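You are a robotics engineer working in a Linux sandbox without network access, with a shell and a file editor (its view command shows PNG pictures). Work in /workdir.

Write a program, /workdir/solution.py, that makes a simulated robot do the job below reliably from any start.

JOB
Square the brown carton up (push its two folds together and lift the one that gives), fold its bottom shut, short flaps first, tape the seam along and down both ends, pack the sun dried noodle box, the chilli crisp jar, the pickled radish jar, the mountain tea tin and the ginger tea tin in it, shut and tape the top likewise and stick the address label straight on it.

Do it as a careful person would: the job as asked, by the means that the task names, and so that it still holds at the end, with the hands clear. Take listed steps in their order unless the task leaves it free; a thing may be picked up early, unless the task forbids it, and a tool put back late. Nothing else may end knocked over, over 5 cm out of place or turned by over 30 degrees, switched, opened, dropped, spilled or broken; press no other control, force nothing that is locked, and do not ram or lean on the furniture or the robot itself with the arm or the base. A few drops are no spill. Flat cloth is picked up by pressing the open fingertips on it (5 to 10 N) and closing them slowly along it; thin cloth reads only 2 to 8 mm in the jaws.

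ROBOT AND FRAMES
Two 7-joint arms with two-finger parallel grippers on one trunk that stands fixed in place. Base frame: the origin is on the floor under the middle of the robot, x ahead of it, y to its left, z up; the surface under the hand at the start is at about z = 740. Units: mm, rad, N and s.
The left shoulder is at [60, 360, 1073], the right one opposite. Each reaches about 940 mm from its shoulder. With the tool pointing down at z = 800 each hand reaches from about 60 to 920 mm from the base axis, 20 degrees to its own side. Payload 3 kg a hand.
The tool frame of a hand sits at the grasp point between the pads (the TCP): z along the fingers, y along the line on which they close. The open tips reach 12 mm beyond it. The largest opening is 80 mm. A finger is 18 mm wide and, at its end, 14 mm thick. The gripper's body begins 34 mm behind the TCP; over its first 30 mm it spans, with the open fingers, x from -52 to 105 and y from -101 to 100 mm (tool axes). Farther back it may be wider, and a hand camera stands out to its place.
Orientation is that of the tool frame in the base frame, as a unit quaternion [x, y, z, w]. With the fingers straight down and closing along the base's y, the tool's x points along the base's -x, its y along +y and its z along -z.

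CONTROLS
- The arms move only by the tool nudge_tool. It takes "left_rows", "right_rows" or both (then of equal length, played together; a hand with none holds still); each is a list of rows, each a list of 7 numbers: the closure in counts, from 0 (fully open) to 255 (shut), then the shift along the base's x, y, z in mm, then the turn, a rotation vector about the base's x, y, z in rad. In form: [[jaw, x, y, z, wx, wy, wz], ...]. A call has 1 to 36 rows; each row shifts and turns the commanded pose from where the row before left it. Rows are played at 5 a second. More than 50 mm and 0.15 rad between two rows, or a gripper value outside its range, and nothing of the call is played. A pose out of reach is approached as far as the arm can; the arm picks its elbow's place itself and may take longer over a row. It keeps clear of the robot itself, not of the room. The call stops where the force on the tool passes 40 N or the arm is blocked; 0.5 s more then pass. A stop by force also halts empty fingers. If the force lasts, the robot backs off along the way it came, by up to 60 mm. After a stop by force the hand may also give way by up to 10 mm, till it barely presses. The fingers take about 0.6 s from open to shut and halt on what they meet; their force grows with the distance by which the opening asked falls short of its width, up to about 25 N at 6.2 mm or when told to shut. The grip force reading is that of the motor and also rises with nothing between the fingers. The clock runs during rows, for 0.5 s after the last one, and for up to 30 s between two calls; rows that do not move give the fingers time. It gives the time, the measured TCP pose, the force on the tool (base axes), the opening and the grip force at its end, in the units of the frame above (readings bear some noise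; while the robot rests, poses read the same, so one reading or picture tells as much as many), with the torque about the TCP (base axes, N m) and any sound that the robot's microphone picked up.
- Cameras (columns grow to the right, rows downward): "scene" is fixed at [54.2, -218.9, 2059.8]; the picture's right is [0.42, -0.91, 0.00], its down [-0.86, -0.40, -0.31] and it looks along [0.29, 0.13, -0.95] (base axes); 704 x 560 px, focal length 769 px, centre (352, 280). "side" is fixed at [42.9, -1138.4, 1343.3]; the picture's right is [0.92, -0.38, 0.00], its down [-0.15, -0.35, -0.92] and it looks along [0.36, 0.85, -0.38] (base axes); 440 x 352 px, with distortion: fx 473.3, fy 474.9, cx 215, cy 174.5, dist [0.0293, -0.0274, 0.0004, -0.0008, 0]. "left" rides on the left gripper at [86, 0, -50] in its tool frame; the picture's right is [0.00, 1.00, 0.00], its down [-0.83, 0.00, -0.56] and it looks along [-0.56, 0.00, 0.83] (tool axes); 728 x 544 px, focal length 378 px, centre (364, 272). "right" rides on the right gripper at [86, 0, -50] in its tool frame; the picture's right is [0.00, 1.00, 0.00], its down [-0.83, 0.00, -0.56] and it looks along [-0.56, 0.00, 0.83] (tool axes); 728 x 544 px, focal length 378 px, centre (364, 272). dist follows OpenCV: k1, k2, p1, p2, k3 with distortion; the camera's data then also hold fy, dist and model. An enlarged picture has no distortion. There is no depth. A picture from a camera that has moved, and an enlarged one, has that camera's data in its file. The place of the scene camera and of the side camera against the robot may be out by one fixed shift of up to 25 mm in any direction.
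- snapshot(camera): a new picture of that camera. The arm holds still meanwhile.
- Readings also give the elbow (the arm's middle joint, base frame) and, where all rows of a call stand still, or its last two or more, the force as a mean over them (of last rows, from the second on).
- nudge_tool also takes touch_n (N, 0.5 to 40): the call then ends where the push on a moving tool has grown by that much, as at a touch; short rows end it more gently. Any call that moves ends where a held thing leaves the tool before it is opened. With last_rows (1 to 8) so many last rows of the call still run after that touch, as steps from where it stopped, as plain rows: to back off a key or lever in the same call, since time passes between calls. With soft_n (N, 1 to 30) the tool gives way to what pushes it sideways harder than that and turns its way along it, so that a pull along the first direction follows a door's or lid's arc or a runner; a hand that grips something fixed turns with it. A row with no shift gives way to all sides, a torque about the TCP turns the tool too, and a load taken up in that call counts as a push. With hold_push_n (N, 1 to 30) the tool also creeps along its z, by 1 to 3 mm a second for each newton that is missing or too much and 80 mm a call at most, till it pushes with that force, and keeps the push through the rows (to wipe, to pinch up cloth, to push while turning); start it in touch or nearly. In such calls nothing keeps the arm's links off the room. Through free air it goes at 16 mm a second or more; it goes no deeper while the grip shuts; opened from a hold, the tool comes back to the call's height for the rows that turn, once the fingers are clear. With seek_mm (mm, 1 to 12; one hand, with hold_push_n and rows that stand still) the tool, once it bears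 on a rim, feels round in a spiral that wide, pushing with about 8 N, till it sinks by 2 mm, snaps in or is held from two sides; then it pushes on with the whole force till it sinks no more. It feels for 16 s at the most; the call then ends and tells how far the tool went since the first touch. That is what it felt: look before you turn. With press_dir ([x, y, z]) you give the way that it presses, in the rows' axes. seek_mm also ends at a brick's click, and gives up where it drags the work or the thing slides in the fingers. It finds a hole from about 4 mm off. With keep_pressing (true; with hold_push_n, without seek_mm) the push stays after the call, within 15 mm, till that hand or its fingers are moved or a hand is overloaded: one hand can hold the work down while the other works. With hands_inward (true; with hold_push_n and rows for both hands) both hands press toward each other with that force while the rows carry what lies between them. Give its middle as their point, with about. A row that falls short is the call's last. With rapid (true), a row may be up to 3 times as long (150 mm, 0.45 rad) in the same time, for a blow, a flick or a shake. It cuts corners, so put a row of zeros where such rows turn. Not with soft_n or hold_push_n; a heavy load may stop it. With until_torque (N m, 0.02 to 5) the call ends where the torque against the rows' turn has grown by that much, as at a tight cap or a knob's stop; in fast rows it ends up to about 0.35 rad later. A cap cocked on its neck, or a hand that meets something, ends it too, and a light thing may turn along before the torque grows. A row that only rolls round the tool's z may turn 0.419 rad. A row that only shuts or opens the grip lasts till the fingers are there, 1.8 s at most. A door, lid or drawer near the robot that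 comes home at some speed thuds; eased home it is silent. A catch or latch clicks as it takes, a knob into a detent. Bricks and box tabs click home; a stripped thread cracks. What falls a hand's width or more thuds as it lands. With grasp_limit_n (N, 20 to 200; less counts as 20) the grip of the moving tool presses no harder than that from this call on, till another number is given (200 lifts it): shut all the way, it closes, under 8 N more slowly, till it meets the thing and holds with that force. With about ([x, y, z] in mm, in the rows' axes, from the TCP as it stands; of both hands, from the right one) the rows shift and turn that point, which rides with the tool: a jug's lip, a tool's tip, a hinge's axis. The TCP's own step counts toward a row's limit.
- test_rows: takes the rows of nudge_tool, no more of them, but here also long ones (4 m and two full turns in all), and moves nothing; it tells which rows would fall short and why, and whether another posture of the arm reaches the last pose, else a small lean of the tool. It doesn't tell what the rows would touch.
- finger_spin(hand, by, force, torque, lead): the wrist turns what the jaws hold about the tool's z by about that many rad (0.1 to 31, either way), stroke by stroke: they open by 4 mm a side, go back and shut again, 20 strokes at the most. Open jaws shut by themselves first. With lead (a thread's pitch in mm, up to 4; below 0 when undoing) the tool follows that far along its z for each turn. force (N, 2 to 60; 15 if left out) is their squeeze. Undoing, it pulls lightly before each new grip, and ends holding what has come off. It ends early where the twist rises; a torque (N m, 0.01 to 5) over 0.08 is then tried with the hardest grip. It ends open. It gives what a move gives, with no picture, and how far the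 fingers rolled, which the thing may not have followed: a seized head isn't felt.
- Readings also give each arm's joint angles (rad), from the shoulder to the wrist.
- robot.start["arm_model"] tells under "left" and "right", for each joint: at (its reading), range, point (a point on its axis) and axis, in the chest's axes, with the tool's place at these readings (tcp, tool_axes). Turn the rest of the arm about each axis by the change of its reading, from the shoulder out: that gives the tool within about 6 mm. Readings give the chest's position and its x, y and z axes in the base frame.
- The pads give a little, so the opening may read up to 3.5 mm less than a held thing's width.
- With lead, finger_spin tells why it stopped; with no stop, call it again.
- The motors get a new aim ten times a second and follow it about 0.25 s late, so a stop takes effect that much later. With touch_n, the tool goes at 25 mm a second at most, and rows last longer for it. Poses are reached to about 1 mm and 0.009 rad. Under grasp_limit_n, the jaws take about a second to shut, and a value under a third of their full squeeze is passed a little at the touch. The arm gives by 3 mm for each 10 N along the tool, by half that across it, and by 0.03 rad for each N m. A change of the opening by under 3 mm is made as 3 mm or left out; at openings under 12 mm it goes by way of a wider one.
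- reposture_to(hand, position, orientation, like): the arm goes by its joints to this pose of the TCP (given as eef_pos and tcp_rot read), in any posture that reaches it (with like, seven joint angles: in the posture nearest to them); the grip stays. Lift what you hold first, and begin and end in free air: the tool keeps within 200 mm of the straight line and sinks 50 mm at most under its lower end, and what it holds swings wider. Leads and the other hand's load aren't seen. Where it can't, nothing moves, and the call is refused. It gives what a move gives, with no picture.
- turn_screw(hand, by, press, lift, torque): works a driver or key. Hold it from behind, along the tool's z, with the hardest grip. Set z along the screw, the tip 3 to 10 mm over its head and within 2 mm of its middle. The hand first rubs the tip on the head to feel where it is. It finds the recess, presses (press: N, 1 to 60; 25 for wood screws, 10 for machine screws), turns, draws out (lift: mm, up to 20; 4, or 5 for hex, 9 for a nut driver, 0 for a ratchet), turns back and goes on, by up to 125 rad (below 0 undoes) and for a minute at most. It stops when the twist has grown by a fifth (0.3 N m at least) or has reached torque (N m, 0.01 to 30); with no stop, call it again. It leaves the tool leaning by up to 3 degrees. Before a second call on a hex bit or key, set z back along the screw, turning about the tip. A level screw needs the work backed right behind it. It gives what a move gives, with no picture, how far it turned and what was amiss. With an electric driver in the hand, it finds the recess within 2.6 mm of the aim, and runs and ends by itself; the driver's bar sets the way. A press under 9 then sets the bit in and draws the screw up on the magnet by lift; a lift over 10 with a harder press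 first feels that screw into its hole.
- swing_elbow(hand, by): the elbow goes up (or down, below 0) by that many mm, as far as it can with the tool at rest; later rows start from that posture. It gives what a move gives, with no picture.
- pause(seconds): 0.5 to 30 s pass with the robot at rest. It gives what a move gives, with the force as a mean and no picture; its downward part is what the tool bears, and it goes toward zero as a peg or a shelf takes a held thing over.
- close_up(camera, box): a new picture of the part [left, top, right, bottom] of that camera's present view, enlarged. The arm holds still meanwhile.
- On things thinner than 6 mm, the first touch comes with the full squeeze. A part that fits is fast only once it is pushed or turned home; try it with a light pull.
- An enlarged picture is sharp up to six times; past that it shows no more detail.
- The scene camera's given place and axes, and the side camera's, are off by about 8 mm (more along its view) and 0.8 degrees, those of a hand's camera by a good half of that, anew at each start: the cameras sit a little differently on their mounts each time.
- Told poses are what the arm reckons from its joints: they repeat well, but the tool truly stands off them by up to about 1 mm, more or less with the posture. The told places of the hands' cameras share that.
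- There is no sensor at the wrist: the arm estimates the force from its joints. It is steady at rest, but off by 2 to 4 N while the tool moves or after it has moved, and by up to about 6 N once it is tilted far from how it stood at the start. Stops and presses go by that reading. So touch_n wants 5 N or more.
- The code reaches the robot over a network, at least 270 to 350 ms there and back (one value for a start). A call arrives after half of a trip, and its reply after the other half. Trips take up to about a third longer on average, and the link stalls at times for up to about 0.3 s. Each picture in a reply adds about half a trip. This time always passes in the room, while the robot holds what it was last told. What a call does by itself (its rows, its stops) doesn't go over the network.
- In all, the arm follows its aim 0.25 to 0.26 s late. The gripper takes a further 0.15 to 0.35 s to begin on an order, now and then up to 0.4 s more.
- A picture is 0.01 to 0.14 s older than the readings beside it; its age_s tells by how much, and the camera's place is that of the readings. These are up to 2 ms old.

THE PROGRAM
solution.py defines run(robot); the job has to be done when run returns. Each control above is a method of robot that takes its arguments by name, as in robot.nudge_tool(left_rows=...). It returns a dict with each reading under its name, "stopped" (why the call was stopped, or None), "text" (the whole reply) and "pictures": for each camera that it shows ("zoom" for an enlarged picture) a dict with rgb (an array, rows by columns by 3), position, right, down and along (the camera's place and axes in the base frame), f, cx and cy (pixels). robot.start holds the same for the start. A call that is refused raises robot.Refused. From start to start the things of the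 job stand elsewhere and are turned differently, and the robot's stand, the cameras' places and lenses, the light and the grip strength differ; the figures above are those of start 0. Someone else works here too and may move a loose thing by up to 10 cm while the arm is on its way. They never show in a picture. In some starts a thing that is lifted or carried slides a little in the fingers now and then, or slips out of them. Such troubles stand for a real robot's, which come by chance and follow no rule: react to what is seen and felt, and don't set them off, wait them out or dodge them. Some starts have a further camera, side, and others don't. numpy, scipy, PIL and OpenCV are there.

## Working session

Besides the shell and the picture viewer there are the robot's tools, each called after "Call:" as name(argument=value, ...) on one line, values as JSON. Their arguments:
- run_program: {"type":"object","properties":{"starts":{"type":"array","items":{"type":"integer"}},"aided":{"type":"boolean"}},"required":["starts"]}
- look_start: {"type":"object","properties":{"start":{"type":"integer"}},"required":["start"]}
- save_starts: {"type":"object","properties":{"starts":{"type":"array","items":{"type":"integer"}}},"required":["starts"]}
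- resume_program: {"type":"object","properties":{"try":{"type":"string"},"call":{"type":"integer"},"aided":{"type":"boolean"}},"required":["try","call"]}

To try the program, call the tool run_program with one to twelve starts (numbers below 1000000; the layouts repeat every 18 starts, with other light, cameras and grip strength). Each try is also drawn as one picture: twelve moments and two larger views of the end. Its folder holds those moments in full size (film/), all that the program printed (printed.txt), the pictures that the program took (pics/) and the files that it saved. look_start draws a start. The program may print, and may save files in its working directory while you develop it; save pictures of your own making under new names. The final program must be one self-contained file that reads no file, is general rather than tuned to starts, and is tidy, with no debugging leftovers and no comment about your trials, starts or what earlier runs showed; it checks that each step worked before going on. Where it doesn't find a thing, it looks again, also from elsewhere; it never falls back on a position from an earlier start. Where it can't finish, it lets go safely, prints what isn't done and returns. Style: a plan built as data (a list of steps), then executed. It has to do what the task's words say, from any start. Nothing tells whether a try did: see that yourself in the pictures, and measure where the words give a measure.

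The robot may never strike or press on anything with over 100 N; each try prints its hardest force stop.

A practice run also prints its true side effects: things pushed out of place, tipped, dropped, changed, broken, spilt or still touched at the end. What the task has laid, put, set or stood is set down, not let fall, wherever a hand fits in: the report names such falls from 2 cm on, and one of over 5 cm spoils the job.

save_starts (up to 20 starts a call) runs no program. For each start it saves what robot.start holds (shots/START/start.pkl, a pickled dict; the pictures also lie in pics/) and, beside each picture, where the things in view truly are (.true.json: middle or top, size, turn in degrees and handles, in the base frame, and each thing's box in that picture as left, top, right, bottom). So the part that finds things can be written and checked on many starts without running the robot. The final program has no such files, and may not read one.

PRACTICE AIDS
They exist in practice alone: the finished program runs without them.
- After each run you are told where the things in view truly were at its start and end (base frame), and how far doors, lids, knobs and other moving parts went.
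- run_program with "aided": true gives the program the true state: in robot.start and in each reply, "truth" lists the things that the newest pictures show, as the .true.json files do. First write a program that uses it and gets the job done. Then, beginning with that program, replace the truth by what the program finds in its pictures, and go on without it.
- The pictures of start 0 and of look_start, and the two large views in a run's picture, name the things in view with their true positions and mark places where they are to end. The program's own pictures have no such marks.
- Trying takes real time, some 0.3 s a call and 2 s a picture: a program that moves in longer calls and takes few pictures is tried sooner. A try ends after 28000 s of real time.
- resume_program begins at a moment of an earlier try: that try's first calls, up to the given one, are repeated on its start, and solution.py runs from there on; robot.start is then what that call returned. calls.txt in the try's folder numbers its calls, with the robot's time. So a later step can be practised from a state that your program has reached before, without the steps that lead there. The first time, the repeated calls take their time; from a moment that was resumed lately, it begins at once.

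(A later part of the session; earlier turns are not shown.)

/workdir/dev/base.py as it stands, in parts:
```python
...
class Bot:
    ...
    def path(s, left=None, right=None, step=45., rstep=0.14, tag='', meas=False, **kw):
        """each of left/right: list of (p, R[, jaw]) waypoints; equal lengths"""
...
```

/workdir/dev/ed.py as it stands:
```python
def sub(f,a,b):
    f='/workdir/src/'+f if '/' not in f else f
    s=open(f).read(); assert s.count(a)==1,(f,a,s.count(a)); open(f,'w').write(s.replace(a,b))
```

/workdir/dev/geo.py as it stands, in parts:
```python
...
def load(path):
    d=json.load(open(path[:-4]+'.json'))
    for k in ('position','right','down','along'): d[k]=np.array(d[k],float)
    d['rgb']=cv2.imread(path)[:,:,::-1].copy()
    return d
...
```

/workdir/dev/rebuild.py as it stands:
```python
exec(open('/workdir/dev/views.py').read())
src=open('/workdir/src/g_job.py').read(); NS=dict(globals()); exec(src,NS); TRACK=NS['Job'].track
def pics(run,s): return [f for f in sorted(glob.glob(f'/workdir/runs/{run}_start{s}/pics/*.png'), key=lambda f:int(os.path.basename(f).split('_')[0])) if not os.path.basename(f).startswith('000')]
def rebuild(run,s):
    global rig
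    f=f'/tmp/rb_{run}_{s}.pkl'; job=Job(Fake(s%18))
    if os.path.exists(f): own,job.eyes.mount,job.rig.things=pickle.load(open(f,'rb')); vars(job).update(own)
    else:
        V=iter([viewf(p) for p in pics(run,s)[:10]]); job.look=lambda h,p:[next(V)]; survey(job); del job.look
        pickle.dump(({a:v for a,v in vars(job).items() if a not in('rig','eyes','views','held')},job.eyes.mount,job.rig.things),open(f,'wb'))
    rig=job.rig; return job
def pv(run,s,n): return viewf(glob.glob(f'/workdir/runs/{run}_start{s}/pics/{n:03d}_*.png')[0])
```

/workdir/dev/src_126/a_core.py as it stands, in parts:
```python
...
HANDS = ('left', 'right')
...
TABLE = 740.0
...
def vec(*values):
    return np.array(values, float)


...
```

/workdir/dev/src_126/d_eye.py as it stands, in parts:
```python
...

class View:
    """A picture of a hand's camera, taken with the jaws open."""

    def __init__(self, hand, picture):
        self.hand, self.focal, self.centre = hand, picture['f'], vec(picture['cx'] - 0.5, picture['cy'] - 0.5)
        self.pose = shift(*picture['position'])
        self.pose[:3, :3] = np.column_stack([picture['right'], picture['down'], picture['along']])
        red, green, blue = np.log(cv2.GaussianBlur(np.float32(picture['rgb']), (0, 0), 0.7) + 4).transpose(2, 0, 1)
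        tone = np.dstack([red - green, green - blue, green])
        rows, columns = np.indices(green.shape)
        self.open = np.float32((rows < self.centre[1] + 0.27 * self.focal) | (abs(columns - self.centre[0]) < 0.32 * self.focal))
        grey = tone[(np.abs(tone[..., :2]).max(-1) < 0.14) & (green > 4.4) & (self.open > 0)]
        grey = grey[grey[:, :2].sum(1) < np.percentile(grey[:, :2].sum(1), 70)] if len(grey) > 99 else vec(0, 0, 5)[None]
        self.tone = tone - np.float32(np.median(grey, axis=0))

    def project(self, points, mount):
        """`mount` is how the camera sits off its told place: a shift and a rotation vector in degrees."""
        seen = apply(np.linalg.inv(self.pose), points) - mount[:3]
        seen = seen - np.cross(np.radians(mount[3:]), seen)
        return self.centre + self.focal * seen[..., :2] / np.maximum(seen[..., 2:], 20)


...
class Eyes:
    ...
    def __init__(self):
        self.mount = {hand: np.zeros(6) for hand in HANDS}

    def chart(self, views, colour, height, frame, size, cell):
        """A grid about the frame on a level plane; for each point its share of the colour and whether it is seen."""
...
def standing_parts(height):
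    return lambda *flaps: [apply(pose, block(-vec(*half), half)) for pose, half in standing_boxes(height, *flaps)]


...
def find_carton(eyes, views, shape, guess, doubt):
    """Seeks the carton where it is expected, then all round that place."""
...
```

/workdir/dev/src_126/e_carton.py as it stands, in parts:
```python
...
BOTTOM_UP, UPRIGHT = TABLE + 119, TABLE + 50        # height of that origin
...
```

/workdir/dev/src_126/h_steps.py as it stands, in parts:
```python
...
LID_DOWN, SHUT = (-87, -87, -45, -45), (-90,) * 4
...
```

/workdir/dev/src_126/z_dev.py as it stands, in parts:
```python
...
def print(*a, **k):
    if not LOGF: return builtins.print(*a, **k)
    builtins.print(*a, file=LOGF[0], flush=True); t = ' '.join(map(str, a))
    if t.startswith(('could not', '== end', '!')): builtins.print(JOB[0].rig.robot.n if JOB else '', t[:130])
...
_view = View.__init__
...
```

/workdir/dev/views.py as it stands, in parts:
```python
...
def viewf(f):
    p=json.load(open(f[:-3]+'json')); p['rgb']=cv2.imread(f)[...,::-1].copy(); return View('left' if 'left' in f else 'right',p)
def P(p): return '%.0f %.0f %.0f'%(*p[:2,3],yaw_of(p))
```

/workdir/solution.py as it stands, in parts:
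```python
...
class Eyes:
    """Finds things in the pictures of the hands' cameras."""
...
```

```bash
cd /workdir; cat > /tmp/wb.py <<'E'
import glob,cv2,numpy as np,sys,os,json
np.set_printoptions(precision=2,suppress=True,linewidth=200)
def refs(f):
    rgb=cv2.imread(f)[...,::-1]; j=json.load(open(f[:-3]+'json')); focal=j['f']; c=(j['cx'],j['cy'])
    red,green,blue=np.log(cv2.GaussianBlur(np.float32(rgb),(0,0),0.7)[::3,::3]+4).transpose(2,0,1)
    tone=np.dstack([red-green,green-blue,green]); rows,columns=3*np.indices(green.shape)
    op=(rows<c[1]+0.27*focal)|(abs(columns-c[0])<0.32*focal)
    grey=tone[(np.abs(tone[...,:2]).max(-1)<0.14)&(green>4.4)&op]
    grey=grey[grey[:,:2].sum(1)<np.percentile(grey[:,:2].sum(1),70)] if len(grey)>99 else np.array([[0,0,5.]])
    old=np.median(grey,axis=0)
    tones=tone[(green>4.4)&op]; g=np.array([0,0,5.])
    for spread,share in ((0.35,30),(0.14,70)):
        near=tones[np.abs(tones-g)[:,:2].max(1)<spread]
        if len(near)>99:
            w=near[:,:2].sum(1); g=np.median(near[w<=np.percentile(w,share)],axis=0)
    return old,g
ds=sorted(glob.glob('runs/12[4567]_start*'))[int(sys.argv[1])::2]
for d in ds:
    for hand in ('left','right'):
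        fs=sorted(glob.glob(d+f'/pics/*_{hand}.png'),key=lambda f:int(os.path.basename(f).split('_')[0])); fs=fs[1:6]+fs[6::3]
        R=np.array([refs(f) for f in fs]); m=np.median(R[:,1],0)
        k=np.abs(R[:,1]-m)[:,:2].max(1).argmax()
        print(d[5:],hand[0],len(fs),'cast',m,'old dev',np.abs(R[:,0]-m).max(0),'new dev',np.abs(R[:,1]-m).max(0),'new-old',np.abs(R[:,1]-R[:,0]).max(0),os.path.basename(fs[k]))
E
export OMP_NUM_THREADS=1; time (timeout 80 python3 /tmp/wb.py 0 > /tmp/wb0.txt & timeout 80 python3 /tmp/wb.py 1 > /tmp/wb1.txt; wait); sort /tmp/wb0.txt /tmp/wb1.txt
```

```text
124_start162 l 15 cast [-0.05 -0.01  5.04] old dev [0.   0.   0.16] new dev [0.   0.   0.16] new-old [0.   0.   0.01] 071_left.png
124_start162 r 17 cast [0.   0.03 4.99] old dev [0.   0.   0.17] new dev [0.   0.   0.17] new-old [0. 0. 0.] 038_right.png
124_start163 l 17 cast [0.   0.01 5.13] old dev [0.   0.   0.18] new dev [0.   0.   0.18] new-old [0. 0. 0.] 738_left.png
124_start163 r 18 cast [-0.03  0.01  5.1 ] old dev [0.   0.   0.17] new dev [0.   0.   0.16] new-old [0.   0.   0.01] 709_right.png
124_start165 l 16 cast [-0.08 -0.04  5.01] old dev [0.01 0.   0.22] new dev [0.   0.   0.22] new-old [0.   0.   0.01] 345_left.png
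124_start165 r 17 cast [-0.05 -0.01  4.98] old dev [0.  0.  0.1] new dev [0.  0.  0.1] new-old [0.   0.   0.01] 906_right.png
124_start166 l 16 cast [-0.03  0.    4.99] old dev [0.01 0.   0.22] new dev [0.01 0.   0.22] new-old [0. 0. 0.] 604_left.png
124_start166 r 17 cast [-0.04 -0.02  5.01] old dev [0.01 0.   0.19] new dev [0.01 0.   0.19] new-old [0. 0. 0.] 673_right.png
124_start167 l 16 cast [-0.03 -0.01  5.04] old dev [0.01 0.   0.17] new dev [0.01 0.   0.17] new-old [0. 0. 0.] 070_left.png
124_start167 r 15 cast [-0.04 -0.01  5.12] old dev [0.  0.  0.1] new dev [0.  0.  0.1] new-old [0. 0. 0.] 039_right.png
124_start169 l 16 cast [-0.01  0.02  5.05] old dev [0.  0.  0.1] new dev [0.  0.  0.1] new-old [0. 0. 0.] 599_left.png
124_start169 r 16 cast [-0.02  0.03  4.97] old dev [0.   0.   0.12] new dev [0.   0.   0.13] new-old [0. 0. 0.] 028_right.png
124_start171 l 16 cast [-0.04 -0.01  5.01] old dev [0.   0.   0.11] new dev [0.   0.   0.11] new-old [0. 0. 0.] 070_left.png
124_start171 r 16 cast [-0.03 -0.02  5.05] old dev [0.  0.  0.1] new dev [0.  0.  0.1] new-old [0.   0.   0.01] 037_right.png
124_start175 l 16 cast [-0.02  0.03  5.09] old dev [0.   0.   0.15] new dev [0.   0.   0.15] new-old [0.   0.   0.01] 663_left.png
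124_start175 r 16 cast [-0.04  0.02  5.1 ] old dev [0.   0.   0.15] new dev [0.   0.   0.15] new-old [0.   0.   0.01] 106_right.png
125_start180 l 16 cast [-0.06 -0.03  5.01] old dev [0.01 0.   0.13] new dev [0.01 0.   0.14] new-old [0.   0.   0.01] 577_left.png
125_start180 r 17 cast [-0.05 -0.02  5.11] old dev [0.01 0.   0.14] new dev [0.01 0.   0.14] new-old [0.   0.   0.01] 734_right.png
125_start181 l 17 cast [0.01 0.02 5.05] old dev [0.   0.   0.14] new dev [0.   0.   0.14] new-old [0. 0. 0.] 741_left.png
125_start181 r 18 cast [-0.01  0.02  4.99] old dev [0.   0.   0.29] new dev [0.   0.   0.29] new-old [0.   0.   0.01] 196_right.png
125_start182 l 13 cast [-0.07 -0.03  4.97] old dev [0.   0.   0.19] new dev [0.  0.  0.2] new-old [0.   0.   0.01] 176_left.png
125_start182 r 12 cast [-0.03  0.    5.11] old dev [0.01 0.01 0.17] new dev [0.01 0.01 0.17] new-old [0. 0. 0.] 103_right.png
125_start183 l 11 cast [-0.06 -0.02  4.95] old dev [0.   0.   0.17] new dev [0.   0.   0.17] new-old [0.   0.   0.01] 413_left.png
125_start183 r 12 cast [0.02 0.01 4.87] old dev [0.   0.   0.07] new dev [0.   0.   0.07] new-old [0. 0. 0.] 500_right.png
125_start184 l 15 cast [-0.05  0.02  4.97] old dev [0.  0.  0.2] new dev [0.  0.  0.2] new-old [0. 0. 0.] 298_left.png
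125_start184 r 17 cast [0.03 0.03 4.98] old dev [0.   0.   0.19] new dev [0.   0.   0.18] new-old [0.   0.   0.01] 700_right.png
125_start185 l 14 cast [-0.04  0.    4.95] old dev [0.   0.   0.22] new dev [0.   0.   0.22] new-old [0. 0. 0.] 713_left.png
125_start185 r 14 cast [-0.05 -0.02  4.92] old dev [0.   0.   0.15] new dev [0.   0.   0.14] new-old [0.   0.   0.01] 037_right.png
125_start186 l 17 cast [-0.06 -0.04  4.99] old dev [0.01 0.   0.17] new dev [0.01 0.   0.18] new-old [0.   0.   0.01] 700_left.png
125_start186 r 17 cast [-0.03 -0.    4.95] old dev [0.01 0.01 0.27] new dev [0.01 0.01 0.27] new-old [0. 0. 0.] 679_right.png
125_start187 l 19 cast [-0.03  0.    5.  ] old dev [0.   0.   0.18] new dev [0.   0.   0.18] new-old [0. 0. 0.] 861_left.png
125_start187 r 18 cast [0.02 0.03 4.91] old dev [0.   0.   0.17] new dev [0.   0.   0.17] new-old [0.   0.   0.01] 688_right.png
125_start188 l 14 cast [-0.07 -0.03  5.01] old dev [0.  0.  0.1] new dev [0.  0.  0.1] new-old [0. 0. 0.] 335_left.png
125_start188 r 18 cast [-0.06 -0.02  5.06] old dev [0.   0.   0.21] new dev [0.   0.   0.21] new-old [0.   0.   0.03] 207_right.png
125_start189 l 16 cast [-0.01  0.    5.18] old dev [0.  0.  0.2] new dev [0.  0.  0.2] new-old [0. 0. 0.] 071_left.png
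125_start189 r 15 cast [-0.05 -0.02  5.04] old dev [0.   0.   0.17] new dev [0.   0.   0.18] new-old [0.   0.   0.01] 354_right.png
125_start190 l 15 cast [-0.04 -0.    5.01] old dev [0.01 0.   0.17] new dev [0.01 0.   0.17] new-old [0. 0. 0.] 073_left.png
125_start190 r 16 cast [-0.07 -0.03  4.9 ] old dev [0.   0.   0.11] new dev [0.   0.   0.11] new-old [0.   0.   0.01] 082_right.png
125_start191 l 16 cast [-0.05 -0.01  5.05] old dev [0.   0.   0.16] new dev [0.   0.   0.16] new-old [0.   0.   0.01] 716_left.png
125_start191 r 18 cast [-0.03 -0.    4.99] old dev [0.03 0.   0.25] new dev [0.34 0.14 0.53] new-old [0.31 0.14 0.54] 394_right.png
126_start182 l 17 cast [-0.07 -0.03  5.  ] old dev [0.   0.   0.17] new dev [0.   0.   0.17] new-old [0.   0.   0.01] 193_left.png
126_start182 r 16 cast [-0.03  0.    5.15] old dev [0.   0.   0.25] new dev [0.   0.   0.25] new-old [0. 0. 0.] 444_right.png
126_start183 l 16 cast [-0.06 -0.02  4.95] old dev [0.   0.   0.18] new dev [0.   0.   0.18] new-old [0.   0.   0.01] 332_left.png
126_start183 r 17 cast [0.02 0.01 4.87] old dev [0.   0.   0.14] new dev [0.01 0.   0.14] new-old [0.   0.   0.01] 250_right.png
126_start187 l 16 cast [-0.03  0.    4.98] old dev [0.   0.   0.13] new dev [0.   0.   0.13] new-old [0. 0. 0.] 305_left.png
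126_start187 r 16 cast [0.02 0.03 4.9 ] old dev [0.   0.   0.15] new dev [0.   0.   0.15] new-old [0. 0. 0.] 038_right.png
126_start192 l 15 cast [-0.03  0.    4.93] old dev [0.   0.   0.11] new dev [0.   0.   0.11] new-old [0. 0. 0.] 587_left.png
126_start192 r 16 cast [-0.04 -0.01  5.04] old dev [0.04 0.01 0.17] new dev [0.33 0.14 0.44] new-old [0.29 0.13 0.41] 338_right.png
126_start193 l 17 cast [0.02 0.02 4.95] old dev [0.   0.   0.18] new dev [0.   0.   0.18] new-old [0. 0. 0.] 678_left.png
126_start193 r 16 cast [-0.05  0.02  4.95] old dev [0.   0.   0.14] new dev [0.   0.   0.14] new-old [0.   0.   0.01] 429_right.png
126_start194 l 15 cast [-0.04  0.04  5.1 ] old dev [0.01 0.   0.1 ] new dev [0.  0.  0.1] new-old [0. 0. 0.] 069_left.png
126_start194 r 16 cast [-0.01  0.04  4.96] old dev [0.   0.   0.19] new dev [0.   0.   0.18] new-old [0.   0.   0.01] 036_right.png
126_start197 l 16 cast [-0.21 -0.09  5.12] old dev [0.3  0.14 0.63] new dev [0.01 0.   0.18] new-old [0.3  0.14 0.64] 103_left.png
126_start197 r 17 cast [-0.05 -0.02  5.  ] old dev [0.   0.   0.09] new dev [0.   0.   0.09] new-old [0. 0. 0.] 445_right.png
126_start200 l 17 cast [-0.05 -0.01  5.05] old dev [0.01 0.   0.23] new dev [0.01 0.   0.23] new-old [0. 0. 0.] 697_left.png
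126_start200 r 16 cast [-0.    0.01  5.01] old dev [0.   0.   0.27] new dev [0.   0.   0.26] new-old [0. 0. 0.] 143_right.png
126_start201 l 16 cast [-0.04  0.02  5.07] old dev [0.   0.   0.13] new dev [0.   0.   0.13] new-old [0. 0. 0.] 342_left.png
126_start201 r 17 cast [-0.02  0.01  5.24] old dev [0.   0.   0.17] new dev [0.   0.   0.17] new-old [0. 0. 0.] 614_right.png
126_start203 l 15 cast [-0.02  0.01  4.92] old dev [0.   0.   0.22] new dev [0.   0.   0.22] new-old [0. 0. 0.] 068_left.png
126_start203 r 18 cast [-0.    0.02  4.95] old dev [0.   0.   0.17] new dev [0.   0.   0.17] new-old [0. 0. 0.] 037_right.png
126_start205 l 16 cast [-0.06 -0.01  5.04] old dev [0.   0.   0.19] new dev [0.   0.   0.19] new-old [0. 0. 0.] 609_left.png
126_start205 r 16 cast [-0.09 -0.03  5.14] old dev [0.09 0.03 0.23] new dev [0.33 0.14 0.56] new-old [0.24 0.11 0.43] 377_right.png
126_start207 l 16 cast [-0.05 -0.02  5.03] old dev [0.01 0.   0.23] new dev [0.01 0.   0.23] new-old [0. 0. 0.] 611_left.png
126_start207 r 16 cast [-0.02 -0.01  5.  ] old dev [0.   0.   0.19] new dev [0.   0.   0.19] new-old [0. 0. 0.] 040_right.png
127_start213 l 2 cast [-0.02  0.03  5.01] old dev [0.   0.   0.07] new dev [0.   0.   0.07] new-old [0. 0. 0.] 006_left.png
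127_start213 r 5 cast [0.01 0.03 4.96] old dev [0.   0.   0.07] new dev [0.   0.   0.07] new-old [0. 0. 0.] 021_right.png
127_start214 l 1 cast [-0.03  0.01  4.94] old dev [0. 0. 0.] new dev [0. 0. 0.] new-old [0. 0. 0.] 007_left.png
127_start214 r 5 cast [-0.04  0.02  5.19] old dev [0.   0.   0.12] new dev [0.   0.   0.12] new-old [0. 0. 0.] 040_right.png
real	0m23.734s
user	0m35.019s
sys	0m4.017s
```

View /workdir/runs/127_start213/film.png

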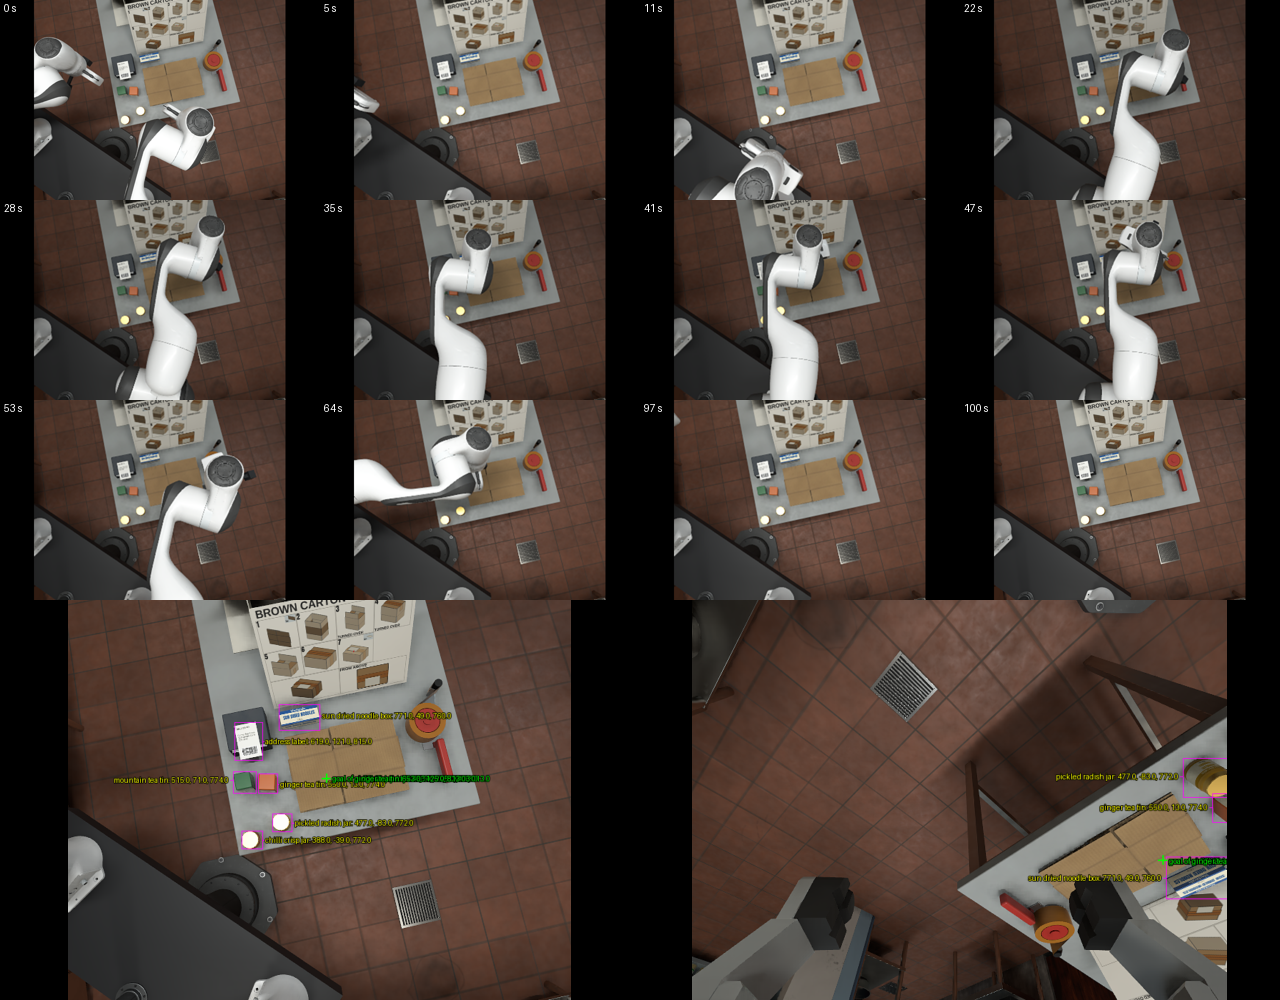

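```bash
cd /workdir; grep -n "View(" src/*.py dev/views.py; grep -n "def snap" -A8 src/g_job.py; ls -l --time-style=full-iso runs/127_start213 runs/127_start213/pics | cut -c24-110 | head -40; cat dev/views.py | head -30
```

```text
src/g_job.py:98:        return View(hand, self.rig.robot.snapshot(camera=hand)['pictures'][hand])
dev/views.py:4:    p=json.load(open(f[:-3]+'json')); p['rgb']=cv2.imread(f)[...,::-1].copy(); return View('left' if 'left' in f else 'right',p)
97:    def snap(self, hand):
98-        return View(hand, self.rig.robot.snapshot(camera=hand)['pictures'][hand])
99-
100-    def look(self, hand, poses):
101-        """A view from the first of the poses that is easy to reach, as a list; empty if none can be reached."""
102-        if any(load and load[0] == hand for load in (self.pinch, self.held)):
103-            return []
104-        looks = [[go(hand, (pose, 80))] for pose in poses]
105-        try:


t     884 1970-01-01 00:00:00.000000000 +0000 calls.txt
t    4096 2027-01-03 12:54:00.113373967 +0000 film
t 1364931 1970-01-01 00:00:00.000000000 +0000 film.png
t    4096 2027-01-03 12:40:06.113411421 +0000 pics
t    1116 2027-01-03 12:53:52.157374324 +0000 printed.txt
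t  104202 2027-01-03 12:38:53.886919974 +0000 solution.py



t    193 1970-01-01 00:00:00.000000000 +0000 000_left.json
t 657004 1970-01-01 00:00:00.000000000 +0000 000_left.png
t    189 1970-01-01 00:00:00.000000000 +0000 000_right.json
t 534443 1970-01-01 00:00:00.000000000 +0000 000_right.png
t    193 1970-01-01 00:00:00.000000000 +0000 000_scene.json
t 624064 1970-01-01 00:00:00.000000000 +0000 000_scene.png
t    274 1970-01-01 00:00:00.000000000 +0000 000_side.json
t 258866 1970-01-01 00:00:00.000000000 +0000 000_side.png
t    190 1970-01-01 00:00:00.000000000 +0000 006_left.json
t 670109 1970-01-01 00:00:00.000000000 +0000 006_left.png
t    195 1970-01-01 00:00:00.000000000 +0000 011_right.json
t 539006 1970-01-01 00:00:00.000000000 +0000 011_right.png
t    198 1970-01-01 00:00:00.000000000 +0000 016_right.json
t 480910 1970-01-01 00:00:00.000000000 +0000 016_right.png
t    201 1970-01-01 00:00:00.000000000 +0000 021_right.json
t 488371 1970-01-01 00:00:00.000000000 +0000 021_right.png
t    196 1970-01-01 00:00:00.000000000 +0000 029_right.json
t 490311 1970-01-01 00:00:00.000000000 +0000 029_right.png
t    201 1970-01-01 00:00:00.000000000 +0000 039_right.json
t 506128 1970-01-01 00:00:00.000000000 +0000 039_right.png
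t    195 1970-01-01 00:00:00.000000000 +0000 050_left.json
t 641798 1970-01-01 00:00:00.000000000 +0000 050_left.png
exec(open('/workdir/dev/upto.py').read())
import json
def viewf(f):
    p=json.load(open(f[:-3]+'json')); p['rgb']=cv2.imread(f)[...,::-1].copy(); return View('left' if 'left' in f else 'right',p)
def P(p): return '%.0f %.0f %.0f'%(*p[:2,3],yaw_of(p))
```

```bash
cd /workdir; cat > /tmp/edit.py <<'E'
exec(open('/workdir/dev/ed.py').read())
sub('d_eye.py','''class View:
    """A picture of a hand's camera, taken with the jaws open."""

    def __init__(self, hand, picture):
''','''def grey_among(tones, about, spread, percent):
    """The median of the coolest `percent` of the tones whose colour lies within `spread` of that one."""
    near = tones[np.abs(tones - about)[:, :2].max(1) < spread]
    warmth = near[:, :2].sum(1)
    return np.median(near[warmth <= np.percentile(warmth, percent)], axis=0) if len(near) > 99 else about


class View:
    """A picture of a hand's camera, taken with the jaws open. `casts` collects how grey looks to that camera."""

    def __init__(self, hand, picture, casts):
''')
sub('d_eye.py','''        grey = tone[(np.abs(tone[..., :2]).max(-1) < 0.14) & (green > 4.4) & (self.open > 0)]
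        grey = grey[grey[:, :2].sum(1) < np.percentile(grey[:, :2].sum(1), 70)] if len(grey) > 99 else vec(0, 0, 5)[None]
        self.tone = tone - np.float32(np.median(grey, axis=0))
''','''        bright = tone[(green > 4.4) & (self.open > 0)]
        casts.append(grey_among(bright, vec(0, 0, 5), 0.35, 30))
        self.tone = tone - np.float32(grey_among(bright, np.median(casts, axis=0), 0.14, 70))
''')
sub('d_eye.py','''        self.mount = {hand: np.zeros(6) for hand in HANDS}
''','''        self.mount = {hand: np.zeros(6) for hand in HANDS}
        self.casts = {hand: [] for hand in HANDS}
''')
sub('g_job.py',"['pictures'][hand])","['pictures'][hand], self.eyes.casts[hand])")
E
python3 /tmp/edit.py; sed -i "s/return View('left' if 'left' in f else 'right',p)/h='left' if 'left' in f else 'right'; return View(h,p,CASTS.setdefault((os.path.dirname(f),h),[]))/; s/^import json/import json,os; CASTS={}/" dev/views.py
cat > /tmp/t2.py <<'E'
exec(open('/workdir/dev/rebuild.py').read())
import sys
for s in map(int,sys.argv[1:]):
    f=f'/tmp/rb_126_{s}.pkl'
    if os.path.exists(f): os.remove(f)
    job=rebuild(126,s); print(s,job.eyes.mount,{k:P(v) for k,v in job.at.items()})
    for k,v in CASTS.items():
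        if str(s) in k[0]: print(k[1],[np.round(c[:2],2).tolist() for c in np.float64(v)])
    if s==197:
        V=[pv(126,197,n) for n in (675,680,686,691,696,702)]
        for vs in (V[:2],V[2:4],V[4:]): print(find_carton(job.eyes,vs,standing_parts(BOTTOM_UP-TABLE),np.r_[440,-205,-37,SHUT],np.r_[30,30,15,5,5,5,5]))
E
cat > /tmp/t3.py <<'E'
exec(open('/workdir/dev/rebuild.py').read())
worst=0
for d in sorted(glob.glob('/workdir/runs/12[567]_start*')):
    run,s=os.path.basename(d).split('_start')
    for f in pics(run,s)[:8]: viewf(f)
for k,v in CASTS.items():
    v=np.array(v); worst=max(worst,np.abs(v[0]-np.median(v,0))[:2].max())
print('first estimate vs median, worst',worst,len(CASTS))
E
export OMP_NUM_THREADS=1; time (timeout 100 python3 /tmp/t2.py 197 205 > /tmp/o1.txt 2>&1 & (timeout 50 python3 /tmp/t3.py; timeout 50 python3 /tmp/t2.py 193) > /tmp/o2.txt 2>&1; wait); cat /tmp/o1.txt /tmp/o2.txt; cat src/i_run.py
```

```text
Traceback (most recent call last):
  File "/tmp/t3.py", line 5, in <module>
    for f in pics(run,s)[:8]: viewf(f)
                              ~~~~~^^^
  File "<string>", line 4, in viewf
TypeError: view() takes 3 positional arguments but 4 were given


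def attempt(job, text, step, *arguments):
    """Tries a step up to six times. After a failure it takes the hands off the work, looks at it anew and, if the
    arms found no way, makes room."""
    job.barred, cramped = [], False
    for failures in range(6):
        try:
            if failures:
                job.review()
            if cramped and job.bench is not None:
                make_room(job)
            step(job, *arguments)
            return True
        except (Trouble, job.rig.robot.Refused) as trouble:
            print('could not %s: %s' % (text, trouble))
            cramped = isinstance(trouble, OutOfReach)
        try:
            job.withdraw()
        except (Trouble, job.rig.robot.Refused) as trouble:
            print('could not take the hands away: %s' % trouble)
    return False


def run(robot):
    job = Job(robot)
    for done, entry in enumerate(PLAN):
        if not attempt(job, *entry):
            print('not done: ' + '; '.join(text for text, *_ in PLAN[done:]))
            return
real	0m1.915s
user	0m2.488s
sys	0m0.266s
```

```bash
cd /workdir; cat dev/upto.py | head -30; grep -n "View\|argv" dev/upto.py src/z_dev.py dev/fake.py dev/dry.py 2>/dev/null | head -20
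```

```text
"""upto(n, k): the dry job of layout n before step k, cached"""
exec(open('/workdir/dev/st.py').read())
import os
def upto(n, k, fresh=False):
    global rig
    job = world(n); first = 1
    for j in range(k, 1, -1):
        f = f'/tmp/dry_{n}_{j}.pkl'
        if os.path.exists(f) and not fresh:
            own, job.rig.things = pickle.load(open(f, 'rb')); vars(job).update(own); first = j; break
    for j in range(first, k):
        text, step, *args = PLAN[j]; (_draw if step is draw_out_noodles else step)(job, *args)
        pickle.dump(({a: v for a, v in vars(job).items() if a not in ('rig', 'eyes', 'views', 'held')}, job.rig.things), open(f'/tmp/dry_{n}_{j+1}.pkl', 'wb'))
    rig = job.rig; return job
def table(job, tasks, poses, names):
    print('pose', names)
    for p in poses:
        if job.inset(apply(p, [(-72, 0, 0), (0, 104, 0), (0, -104, 0)])) > 8:
            print('%4d %4d %4d ' % (*p[:2, 3], round(yaw_of(p))), ' '.join('%5.2f' % job.ease([t], p, -0.5, 0.3) for t in tasks), flush=True)
src/z_dev.py:88:_view = View.__init__
src/z_dev.py:91:View.__init__ = view
dev/dry.py:59:    last=int(sys.argv[1]); ns=[int(a) for a in sys.argv[2:]] or range(18)
```

```bash
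cd /workdir; sed -n 86,92p src/z_dev.py; python3 - <<'E'
import re
L=open('/workdir/src/z_dev.py').read().split('\n')
L[88]=L[88].replace('picture)','picture, casts)'); L[89]=re.sub(r'_view\(self, hand, picture\)','_view(self, hand, picture, casts)',L[89])
open('/workdir/src/z_dev.py','w').write('\n'.join(L))
E
sed -n 88,91p src/z_dev.py; sed -i "s/sys.argv\[1:\]/os.environ['SS'].split()/" /tmp/t2.py
export OMP_NUM_THREADS=1; time (SS="197 205" timeout 100 python3 /tmp/t2.py > /tmp/o1.txt 2>&1 & (timeout 50 python3 /tmp/t3.py; SS=193 timeout 50 python3 /tmp/t2.py) > /tmp/o2.txt 2>&1; wait); cat /tmp/o1.txt /tmp/o2.txt
```

```text
    if KEEP: pickle.dump((eyes.mount, [v.raw for v in views], guess, tuple(s), T), open('see%03d.pkl' % spy.n, 'wb'))
    return s
_view = View.__init__
def view(self, hand, picture):
    _view(self, hand, picture); self.raw = KEEP and (hand, {**picture, 'rgb': cv2.imencode('.png', picture['rgb'])[1]})
View.__init__ = view
JOB, KEEP = [], False
_view = View.__init__
def view(self, hand, picture, casts):
    _view(self, hand, picture, casts); self.raw = KEEP and (hand, {**picture, 'rgb': cv2.imencode('.png', picture['rgb'])[1]})
View.__init__ = view
197 {'left': array([ 1.2,  1.6, -9.7,  0.3, -0. , -0.5]), 'right': array([-1.8, -2.8, -1.9, -0.1, -0.4, -0.1])} {'flat': '576 -266 3', 'leaflet': '778 -300 0', 'gun': '625 -504 3', 'label': '712 4 9', 'noodle box': '724 -185 -90', 'chilli jar': '460 45 0', 'radish jar': '403 -115 0', 'mountain tin': '573 29 27', 'ginger tin': '535 -49 12'}
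left [[-0.21, -0.09], [-0.21, -0.09], [-0.21, -0.09], [-0.21, -0.09], [-0.21, -0.09]]
right [[-0.06, -0.02], [-0.06, -0.02], [-0.05, -0.02], [-0.06, -0.02], [-0.06, -0.02]]
Sight(values=array([ 450.1, -211.2,  -40. ,  -84.9,  -89.8,  -82. ,  -91.5]), support=np.float64(0.7092198581560284))
Sight(values=array([ 449.1, -212. ,  -39.9,  -90.1,  -90.7,  -83.6,  -89.3]), support=np.float64(0.7034764826175869))
Sight(values=array([ 450.1, -210.7,  -40. ,  -90.2,  -89.7,  -88.7,  -89.9]), support=np.float64(0.7648305084745762))
205 {'left': array([ 0.1, -0. , -6.5,  0. , -0.2, -0.1]), 'right': array([-2.7,  0.6, 11.8, -0.1, -0.3,  0.3])} {'flat': '433 -134 -9', 'leaflet': '718 -159 -1', 'gun': '533 -383 4', 'label': '611 130 -2', 'noodle box': '677 -16 -88', 'chilli jar': '350 134 0', 'radish jar': '464 118 0', 'mountain tin': '455 196 -29', 'ginger tin': '540 116 30'}
left [[-0.06, -0.01], [-0.06, -0.01], [-0.06, -0.01], [-0.06, -0.01], [-0.06, -0.01]]
right [[-0.09, -0.03], [-0.09, -0.03], [-0.09, -0.03], [-0.09, -0.04], [-0.09, -0.03]]
first estimate vs median, worst 0.0075478554 52
193 {'left': array([ 1.5, -5.8, -3.4, -0.5,  0.1,  0. ]), 'right': array([ 2.1, -1.7, -1.8, -0.4,  0.5, -0.6])} {'flat': '419 -198 14', 'leaflet': '676 -199 -0', 'gun': '525 -402 13', 'label': '607 106 3', 'noodle box': '630 -59 -90', 'chilli jar': '332 138 0', 'radish jar': '328 39 0', 'mountain tin': '402 63 -6', 'ginger tin': '480 43 -32'}
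left [[0.02, 0.02], [0.02, 0.02], [0.02, 0.02], [0.02, 0.02], [0.01, 0.01]]
right [[-0.05, 0.01], [-0.05, 0.01], [-0.05, 0.01], [-0.05, 0.01], [-0.05, 0.01]]
real	0m29.456s
user	0m51.989s
sys	0m1.171s
```

```bash
cd /workdir; cp solution.py dev/solution_126.py; cat src/[a-i]*.py > solution.py; cp -r src dev/src_128; diff dev/solution_126.py solution.py; python3 -c "
import solution, json, cv2
e=solution.Eyes(); p=json.load(open('start0/pics/000_left.json')); p['rgb']=cv2.imread('start0/pics/000_left.png')[...,::-1]
v=solution.View('left',p,e.casts['left']); print(v.tone.dtype,e.casts)
p['rgb']=p['rgb']*0; v=solution.View('right',p,e.casts['right']); print(v.tone.dtype,e.casts)
"; grep -n "truth\|open(\|pickle" solution.py; ls -d runs/*start21[5-9] runs/*start22[0-5] 2>/dev/null
```

```text
536a537,543
> def grey_among(tones, about, spread, percent):
>     """The median of the coolest `percent` of the tones whose colour lies within `spread` of that one."""
>     near = tones[np.abs(tones - about)[:, :2].max(1) < spread]
>     warmth = near[:, :2].sum(1)
>     return np.median(near[warmth <= np.percentile(warmth, percent)], axis=0) if len(near) > 99 else about
> 
> 
538c545
<     """A picture of a hand's camera, taken with the jaws open."""
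---
>     """A picture of a hand's camera, taken with the jaws open. `casts` collects how grey looks to that camera."""
540c547
<     def __init__(self, hand, picture):
---
>     def __init__(self, hand, picture, casts):
548,550c555,557
<         grey = tone[(np.abs(tone[..., :2]).max(-1) < 0.14) & (green > 4.4) & (self.open > 0)]
<         grey = grey[grey[:, :2].sum(1) < np.percentile(grey[:, :2].sum(1), 70)] if len(grey) > 99 else vec(0, 0, 5)[None]
<         self.tone = tone - np.float32(np.median(grey, axis=0))
---
>         bright = tone[(green > 4.4) & (self.open > 0)]
>         casts.append(grey_among(bright, vec(0, 0, 5), 0.35, 30))
>         self.tone = tone - np.float32(grey_among(bright, np.median(casts, axis=0), 0.14, 70))
595a603
>         self.casts = {hand: [] for hand in HANDS}
1272c1280
<         return View(hand, self.rig.robot.snapshot(camera=hand)['pictures'][hand])
---
>         return View(hand, self.rig.robot.snapshot(camera=hand)['pictures'][hand], self.eyes.casts[hand])
float32 {'left': [array([-0.0526135, -0.0424943,  4.912817 ], dtype=float32)], 'right': []}
float32 {'left': [array([-0.0526135, -0.0424943,  4.912817 ], dtype=float32)], 'right': [array([0., 0., 5.])]}
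```

Call:
run_program(starts=[197,215,216,217,218,219,220,221,222,223,224,225])

```text
start 197: the program ran to its end; ended at 2336 s after 996 calls; force stops 0; side effects: none; picture: runs/128_start197/film.png
truly, at the start (base frame, mm): brown carton middle [572.0, -195.0, 742.0], turned -87.0 degrees; sun dried noodle box middle [723.0, -184.0, 760.0], turned -90.0 degrees; brown carton inside top [530.0, -197.0, 813.0], turned -87.0 degrees; chilli crisp jar middle [460.0, 45.0, 772.0], turned -82.0 degrees; pickled radish jar middle [402.0, -114.0, 772.0], turned -179.0 degrees; mountain tea tin middle [572.0, 29.0, 774.0], turned 26.0 degrees; ginger tea tin middle [535.0, -49.0, 774.0], turned -79.0 degrees; address label middle [712.0, 4.0, 815.0], turned -82.0 degrees; brown carton back wall middle [579.0, -335.0, 751.0], turned to 178.0 degrees (shut 90.0, open 0.0); brown carton back bottom flap middle [495.0, -339.0, 751.0], turned to 0.0 degrees (shut 90.0, open 0.0); brown carton right bottom flap middle [501.0, -369.0, 744.0], turned to -0.0 degrees (shut 90.0, open 0.0); brown carton right wall middle [581.0, -365.0, 744.0], turned to 2.0 degrees (shut 90.0, open 0.0); brown carton back top flap middle [663.0, -331.0, 751.0], turned to 0.0 degrees (shut 90.0, open 0.0); label feeder middle [745.0, 9.0, 777.0], turned -82.0 degrees; brown carton front bottom flap middle [488.0, -200.0, 742.0], turned to 0.0 degrees (shut 90.0, open 0.0); red tape gun middle [588.0, -514.0, 769.0], turned 2.0 degrees
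truly, at the end (base frame, mm): brown carton middle [502.0, -247.0, 790.0], turned -125.0 degrees; sun dried noodle box middle [445.0, -202.0, 763.0], turned 144.0 degrees; brown carton inside top [444.0, -205.0, 748.0], turned -125.0 degrees; chilli crisp jar middle [442.0, -261.0, 779.0], turned -117.0 degrees; pickled radish jar middle [392.0, -224.0, 779.0], turned 145.0 degrees; mountain tea tin middle [498.0, -184.0, 781.0], turned -35.0 degrees; ginger tea tin middle [448.0, -148.0, 781.0], turned 145.0 degrees; address label middle [474.0, -225.0, 840.0], turned 145.0 degrees
truly, parts that move: brown carton back wall turns from 90 (shut) to 0 (open) degrees: 178 at the start, 45 to 178 on the way, 88 at the end; brown carton back bottom flap turns from 90 (shut) to 0 (open) degrees: 0 at the start, -1.8 to 90.3 on the way, 90 at the end; brown carton right bottom flap turns from 90 (shut) to 0 (open) degrees: -0 at the start, -0 to 112.9 on the way, 89.7 at the end; brown carton right wall turns from 90 (shut) to 0 (open) degrees: 2 at the start, 2 to 135 on the way, 92 at the end; brown carton back top flap turns from 90 (shut) to 0 (open) degrees: 0 at the start, -129.7 to 90.3 on the way, 90.2 at the end; brown carton front bottom flap turns from 90 (shut) to 0 (open) degrees: 0 at the start, -0.3 to 90.3 on the way, 90 at the end; brown carton left bottom flap turns from 90 (shut) to 0 (open) degrees: 0 at the start, 0 to 111 on the way, 89.7 at the end; brown carton left wall turns from 90 (shut) to 0 (open) degrees: 2 at the start, 2 to 135 on the way, 92 at the end
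could not pack the mountain tin: the jaws do not hold what they should
could not tape the top: stopped in row 6 (right hand): the held thing left the tool; the commanded pose is now the measured one

start 215: the program ran to its end; ended at 1211 s after 534 calls; force stops 1, the hardest at 40 N; side effects: none; picture: runs/128_start215/film.png
truly, at the start (base frame, mm): brown carton middle [572.0, -195.0, 742.0], turned -87.0 degrees; sun dried noodle box middle [723.0, -184.0, 760.0], turned -90.0 degrees; brown carton inside top [530.0, -197.0, 813.0], turned -87.0 degrees; chilli crisp jar middle [460.0, 46.0, 772.0], turned -82.0 degrees; pickled radish jar middle [402.0, -114.0, 772.0], turned -179.0 degrees; mountain tea tin middle [572.0, 29.0, 774.0], turned 26.0 degrees; ginger tea tin middle [535.0, -49.0, 774.0], turned -79.0 degrees; address label middle [712.0, 4.0, 815.0], turned -82.0 degrees; brown carton back wall middle [579.0, -335.0, 751.0], turned to 178.0 degrees (shut 90.0, open 0.0); brown carton back bottom flap middle [495.0, -339.0, 751.0], turned to 0.0 degrees (shut 90.0, open 0.0); brown carton right wall middle [581.0, -365.0, 744.0], turned to 2.0 degrees (shut 90.0, open 0.0); label feeder middle [745.0, 9.0, 777.0], turned -82.0 degrees; brown carton right bottom flap middle [501.0, -369.0, 744.0], turned to -0.0 degrees (shut 90.0, open 0.0); red tape gun middle [588.0, -514.0, 769.0], turned 2.0 degrees; brown carton back top flap middle [663.0, -330.0, 751.0], turned to 0.0 degrees (shut 90.0, open 0.0); brown carton front bottom flap middle [488.0, -199.0, 742.0], turned to 0.0 degrees (shut 90.0, open 0.0)
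truly, at the end (base frame, mm): brown carton middle [386.0, -167.0, 859.0], turned -129.0 degrees; sun dried noodle box middle [486.0, -607.0, 760.0], turned 180.0 degrees; brown carton inside top [442.0, -212.0, 901.0], turned -129.0 degrees; chilli crisp jar middle [394.0, 25.0, 772.0], turned -81.0 degrees; pickled radish jar middle [624.0, 66.0, 772.0], turned -175.0 degrees; mountain tea tin middle [585.0, 14.0, 774.0], turned 0.0 degrees; ginger tea tin middle [454.0, -5.0, 774.0], turned -90.0 degrees; address label middle [712.0, 4.0, 815.0], turned -82.0 degrees; brown carton right bottom flap middle [401.0, -264.0, 905.0], turned to 87.0 degrees (shut 90.0, open 0.0); brown carton right wall middle [378.0, -292.0, 859.0], turned to 89.7 degrees (shut 90.0, open 0.0); brown carton back bottom flap middle [476.0, -240.0, 929.0], turned to 51.4 degrees (shut 90.0, open 0.0); red tape gun middle [477.0, -465.0, 786.0], turned 0.0 degrees; brown carton front bottom flap middle [408.0, -185.0, 930.0], turned to 50.8 degrees (shut 90.0, open 0.0)
truly, parts that move: brown carton back wall turns from 90 (shut) to 0 (open) degrees: 178 at the start, 45 to 178 on the way, 90.3 at the end; brown carton back bottom flap turns from 90 (shut) to 0 (open) degrees: 0 at the start, -1.8 to 88.7 on the way, 51.4 at the end; brown carton right wall turns from 90 (shut) to 0 (open) degrees: 2 at the start, 2 to 135 on the way, 89.7 at the end; brown carton right bottom flap turns from 90 (shut) to 0 (open) degrees: -0 at the start, -0 to 113 on the way, 87 at the end; brown carton back top flap turns from 90 (shut) to 0 (open) degrees: 0 at the start, 0 to 1.3 on the way, 0.4 at the end; brown carton front bottom flap turns from 90 (shut) to 0 (open) degrees: 0 at the start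, 0 to 88.3 on the way, 50.8 at the end; brown carton left wall turns from 90 (shut) to 0 (open) degrees: 2 at the start, 2 to 135 on the way, 89.7 at the end; brown carton left top flap turns from 90 (shut) to 0 (open) degrees: 0 at the start, 0 to 0 on the way, -0 at the end
could not put the goods aside: stopped in row 6 (left hand): the force on the tool changed by as much as was asked; the commanded pose now lies on the row's line, as far along as the tool got
could not tape the bottom: stopped in row 4 (right hand): the held thing left the tool; the commanded pose is now the measured one
could not tape the bottom: the gun is not to be seen
could not tape the bottom: the gun is not to be seen
could not tape the bottom: the gun is not to be seen
could not tape the bottom: the gun is not to be seen
could not tape the bottom: the gun is not to be seen
not done: tape the bottom; tip the carton over; stand it upright; spread the top flaps; pack the noodle box; pack the chilli jar; pack the radish jar; pack the mountain tin; pack the ginger tin; fold the short top flaps; raise the long top flaps; fold the long top flaps; tape the top; peel the label off; stick it on the lid; press it down; take the hands away

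start 216: the program ran to its end; ended at 2146 s after 917 calls; force stops 0; side effects: none; picture: runs/128_start216/film.png
truly, at the start (base frame, mm): brown carton middle [390.0, -99.0, 742.0], turned -92.0 degrees; sun dried noodle box middle [630.0, -60.0, 760.0], turned -90.0 degrees; brown carton inside top [348.0, -98.0, 813.0], turned -92.0 degrees; chilli crisp jar middle [352.0, 164.0, 772.0], turned -162.0 degrees; pickled radish jar middle [342.0, 55.0, 772.0], turned -111.0 degrees; mountain tea tin middle [447.0, 148.0, 774.0], turned 173.0 degrees; ginger tea tin middle [443.0, 70.0, 774.0], turned 177.0 degrees; address label middle [592.0, 90.0, 815.0], turned -78.0 degrees; carton leaflet middle [769.0, -215.0, 873.0], turned -91.0 degrees; label feeder middle [625.0, 96.0, 777.0], turned -78.0 degrees; brown carton back top flap middle [469.0, -242.0, 751.0], turned to 0.0 degrees (shut 90.0, open 0.0); red tape gun middle [435.0, -412.0, 769.0], turned -3.0 degrees; brown carton back wall middle [386.0, -239.0, 751.0], turned to 178.0 degrees (shut 90.0, open 0.0); brown carton front top flap middle [474.0, -102.0, 742.0], turned to 0.0 degrees (shut 90.0, open 0.0); brown carton right wall middle [385.0, -269.0, 744.0], turned to 2.0 degrees (shut 90.0, open 0.0); brown carton left top flap middle [471.0, -71.0, 748.0], turned to 0.0 degrees (shut 90.0, open 0.0)
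truly, at the end (base frame, mm): brown carton middle [468.0, -199.0, 790.0], turned -101.0 degrees; sun dried noodle box middle [400.0, -182.0, 763.0], turned 168.0 degrees; brown carton inside top [397.0, -185.0, 748.0], turned -101.0 degrees; chilli crisp jar middle [420.0, -237.0, 779.0], turned -174.0 degrees; pickled radish jar middle [356.0, -223.0, 779.0], turned -34.0 degrees; mountain tea tin middle [442.0, -144.0, 781.0], turned -100.0 degrees; ginger tea tin middle [378.0, -129.0, 781.0], turned 170.0 degrees; address label middle [432.0, -189.0, 840.0], turned -11.0 degrees
truly, parts that move: brown carton back top flap turns from 90 (shut) to 0 (open) degrees: 0 at the start, -129 to 90.4 on the way, 90.2 at the end; brown carton back wall turns from 90 (shut) to 0 (open) degrees: 178 at the start, 45 to 178 on the way, 87.9 at the end; brown carton front top flap turns from 90 (shut) to 0 (open) degrees: 0 at the start, -129.9 to 90.3 on the way, 90.2 at the end; brown carton right wall turns from 90 (shut) to 0 (open) degrees: 2 at the start, 2 to 135 on the way, 92.1 at the end; brown carton left top flap turns from 90 (shut) to 0 (open) degrees: 0 at the start, -140.6 to 103.8 on the way, 89.9 at the end; brown carton back bottom flap turns from 90 (shut) to 0 (open) degrees: 0 at the start, -2 to 90.3 on the way, 90 at the end; brown carton right bottom flap turns from 90 (shut) to 0 (open) degrees: -0 at the start, -0 to 113.4 on the way, 89.7 at the end; brown carton front bottom flap turns from 90 (shut) to 0 (open) degrees: 0 at the start, -0.1 to 90.3 on the way, 90 at the end

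start 217: the program ran to its end; ended at 2209 s after 960 calls; force stops 0; side effects: none; picture: runs/128_start217/film.png
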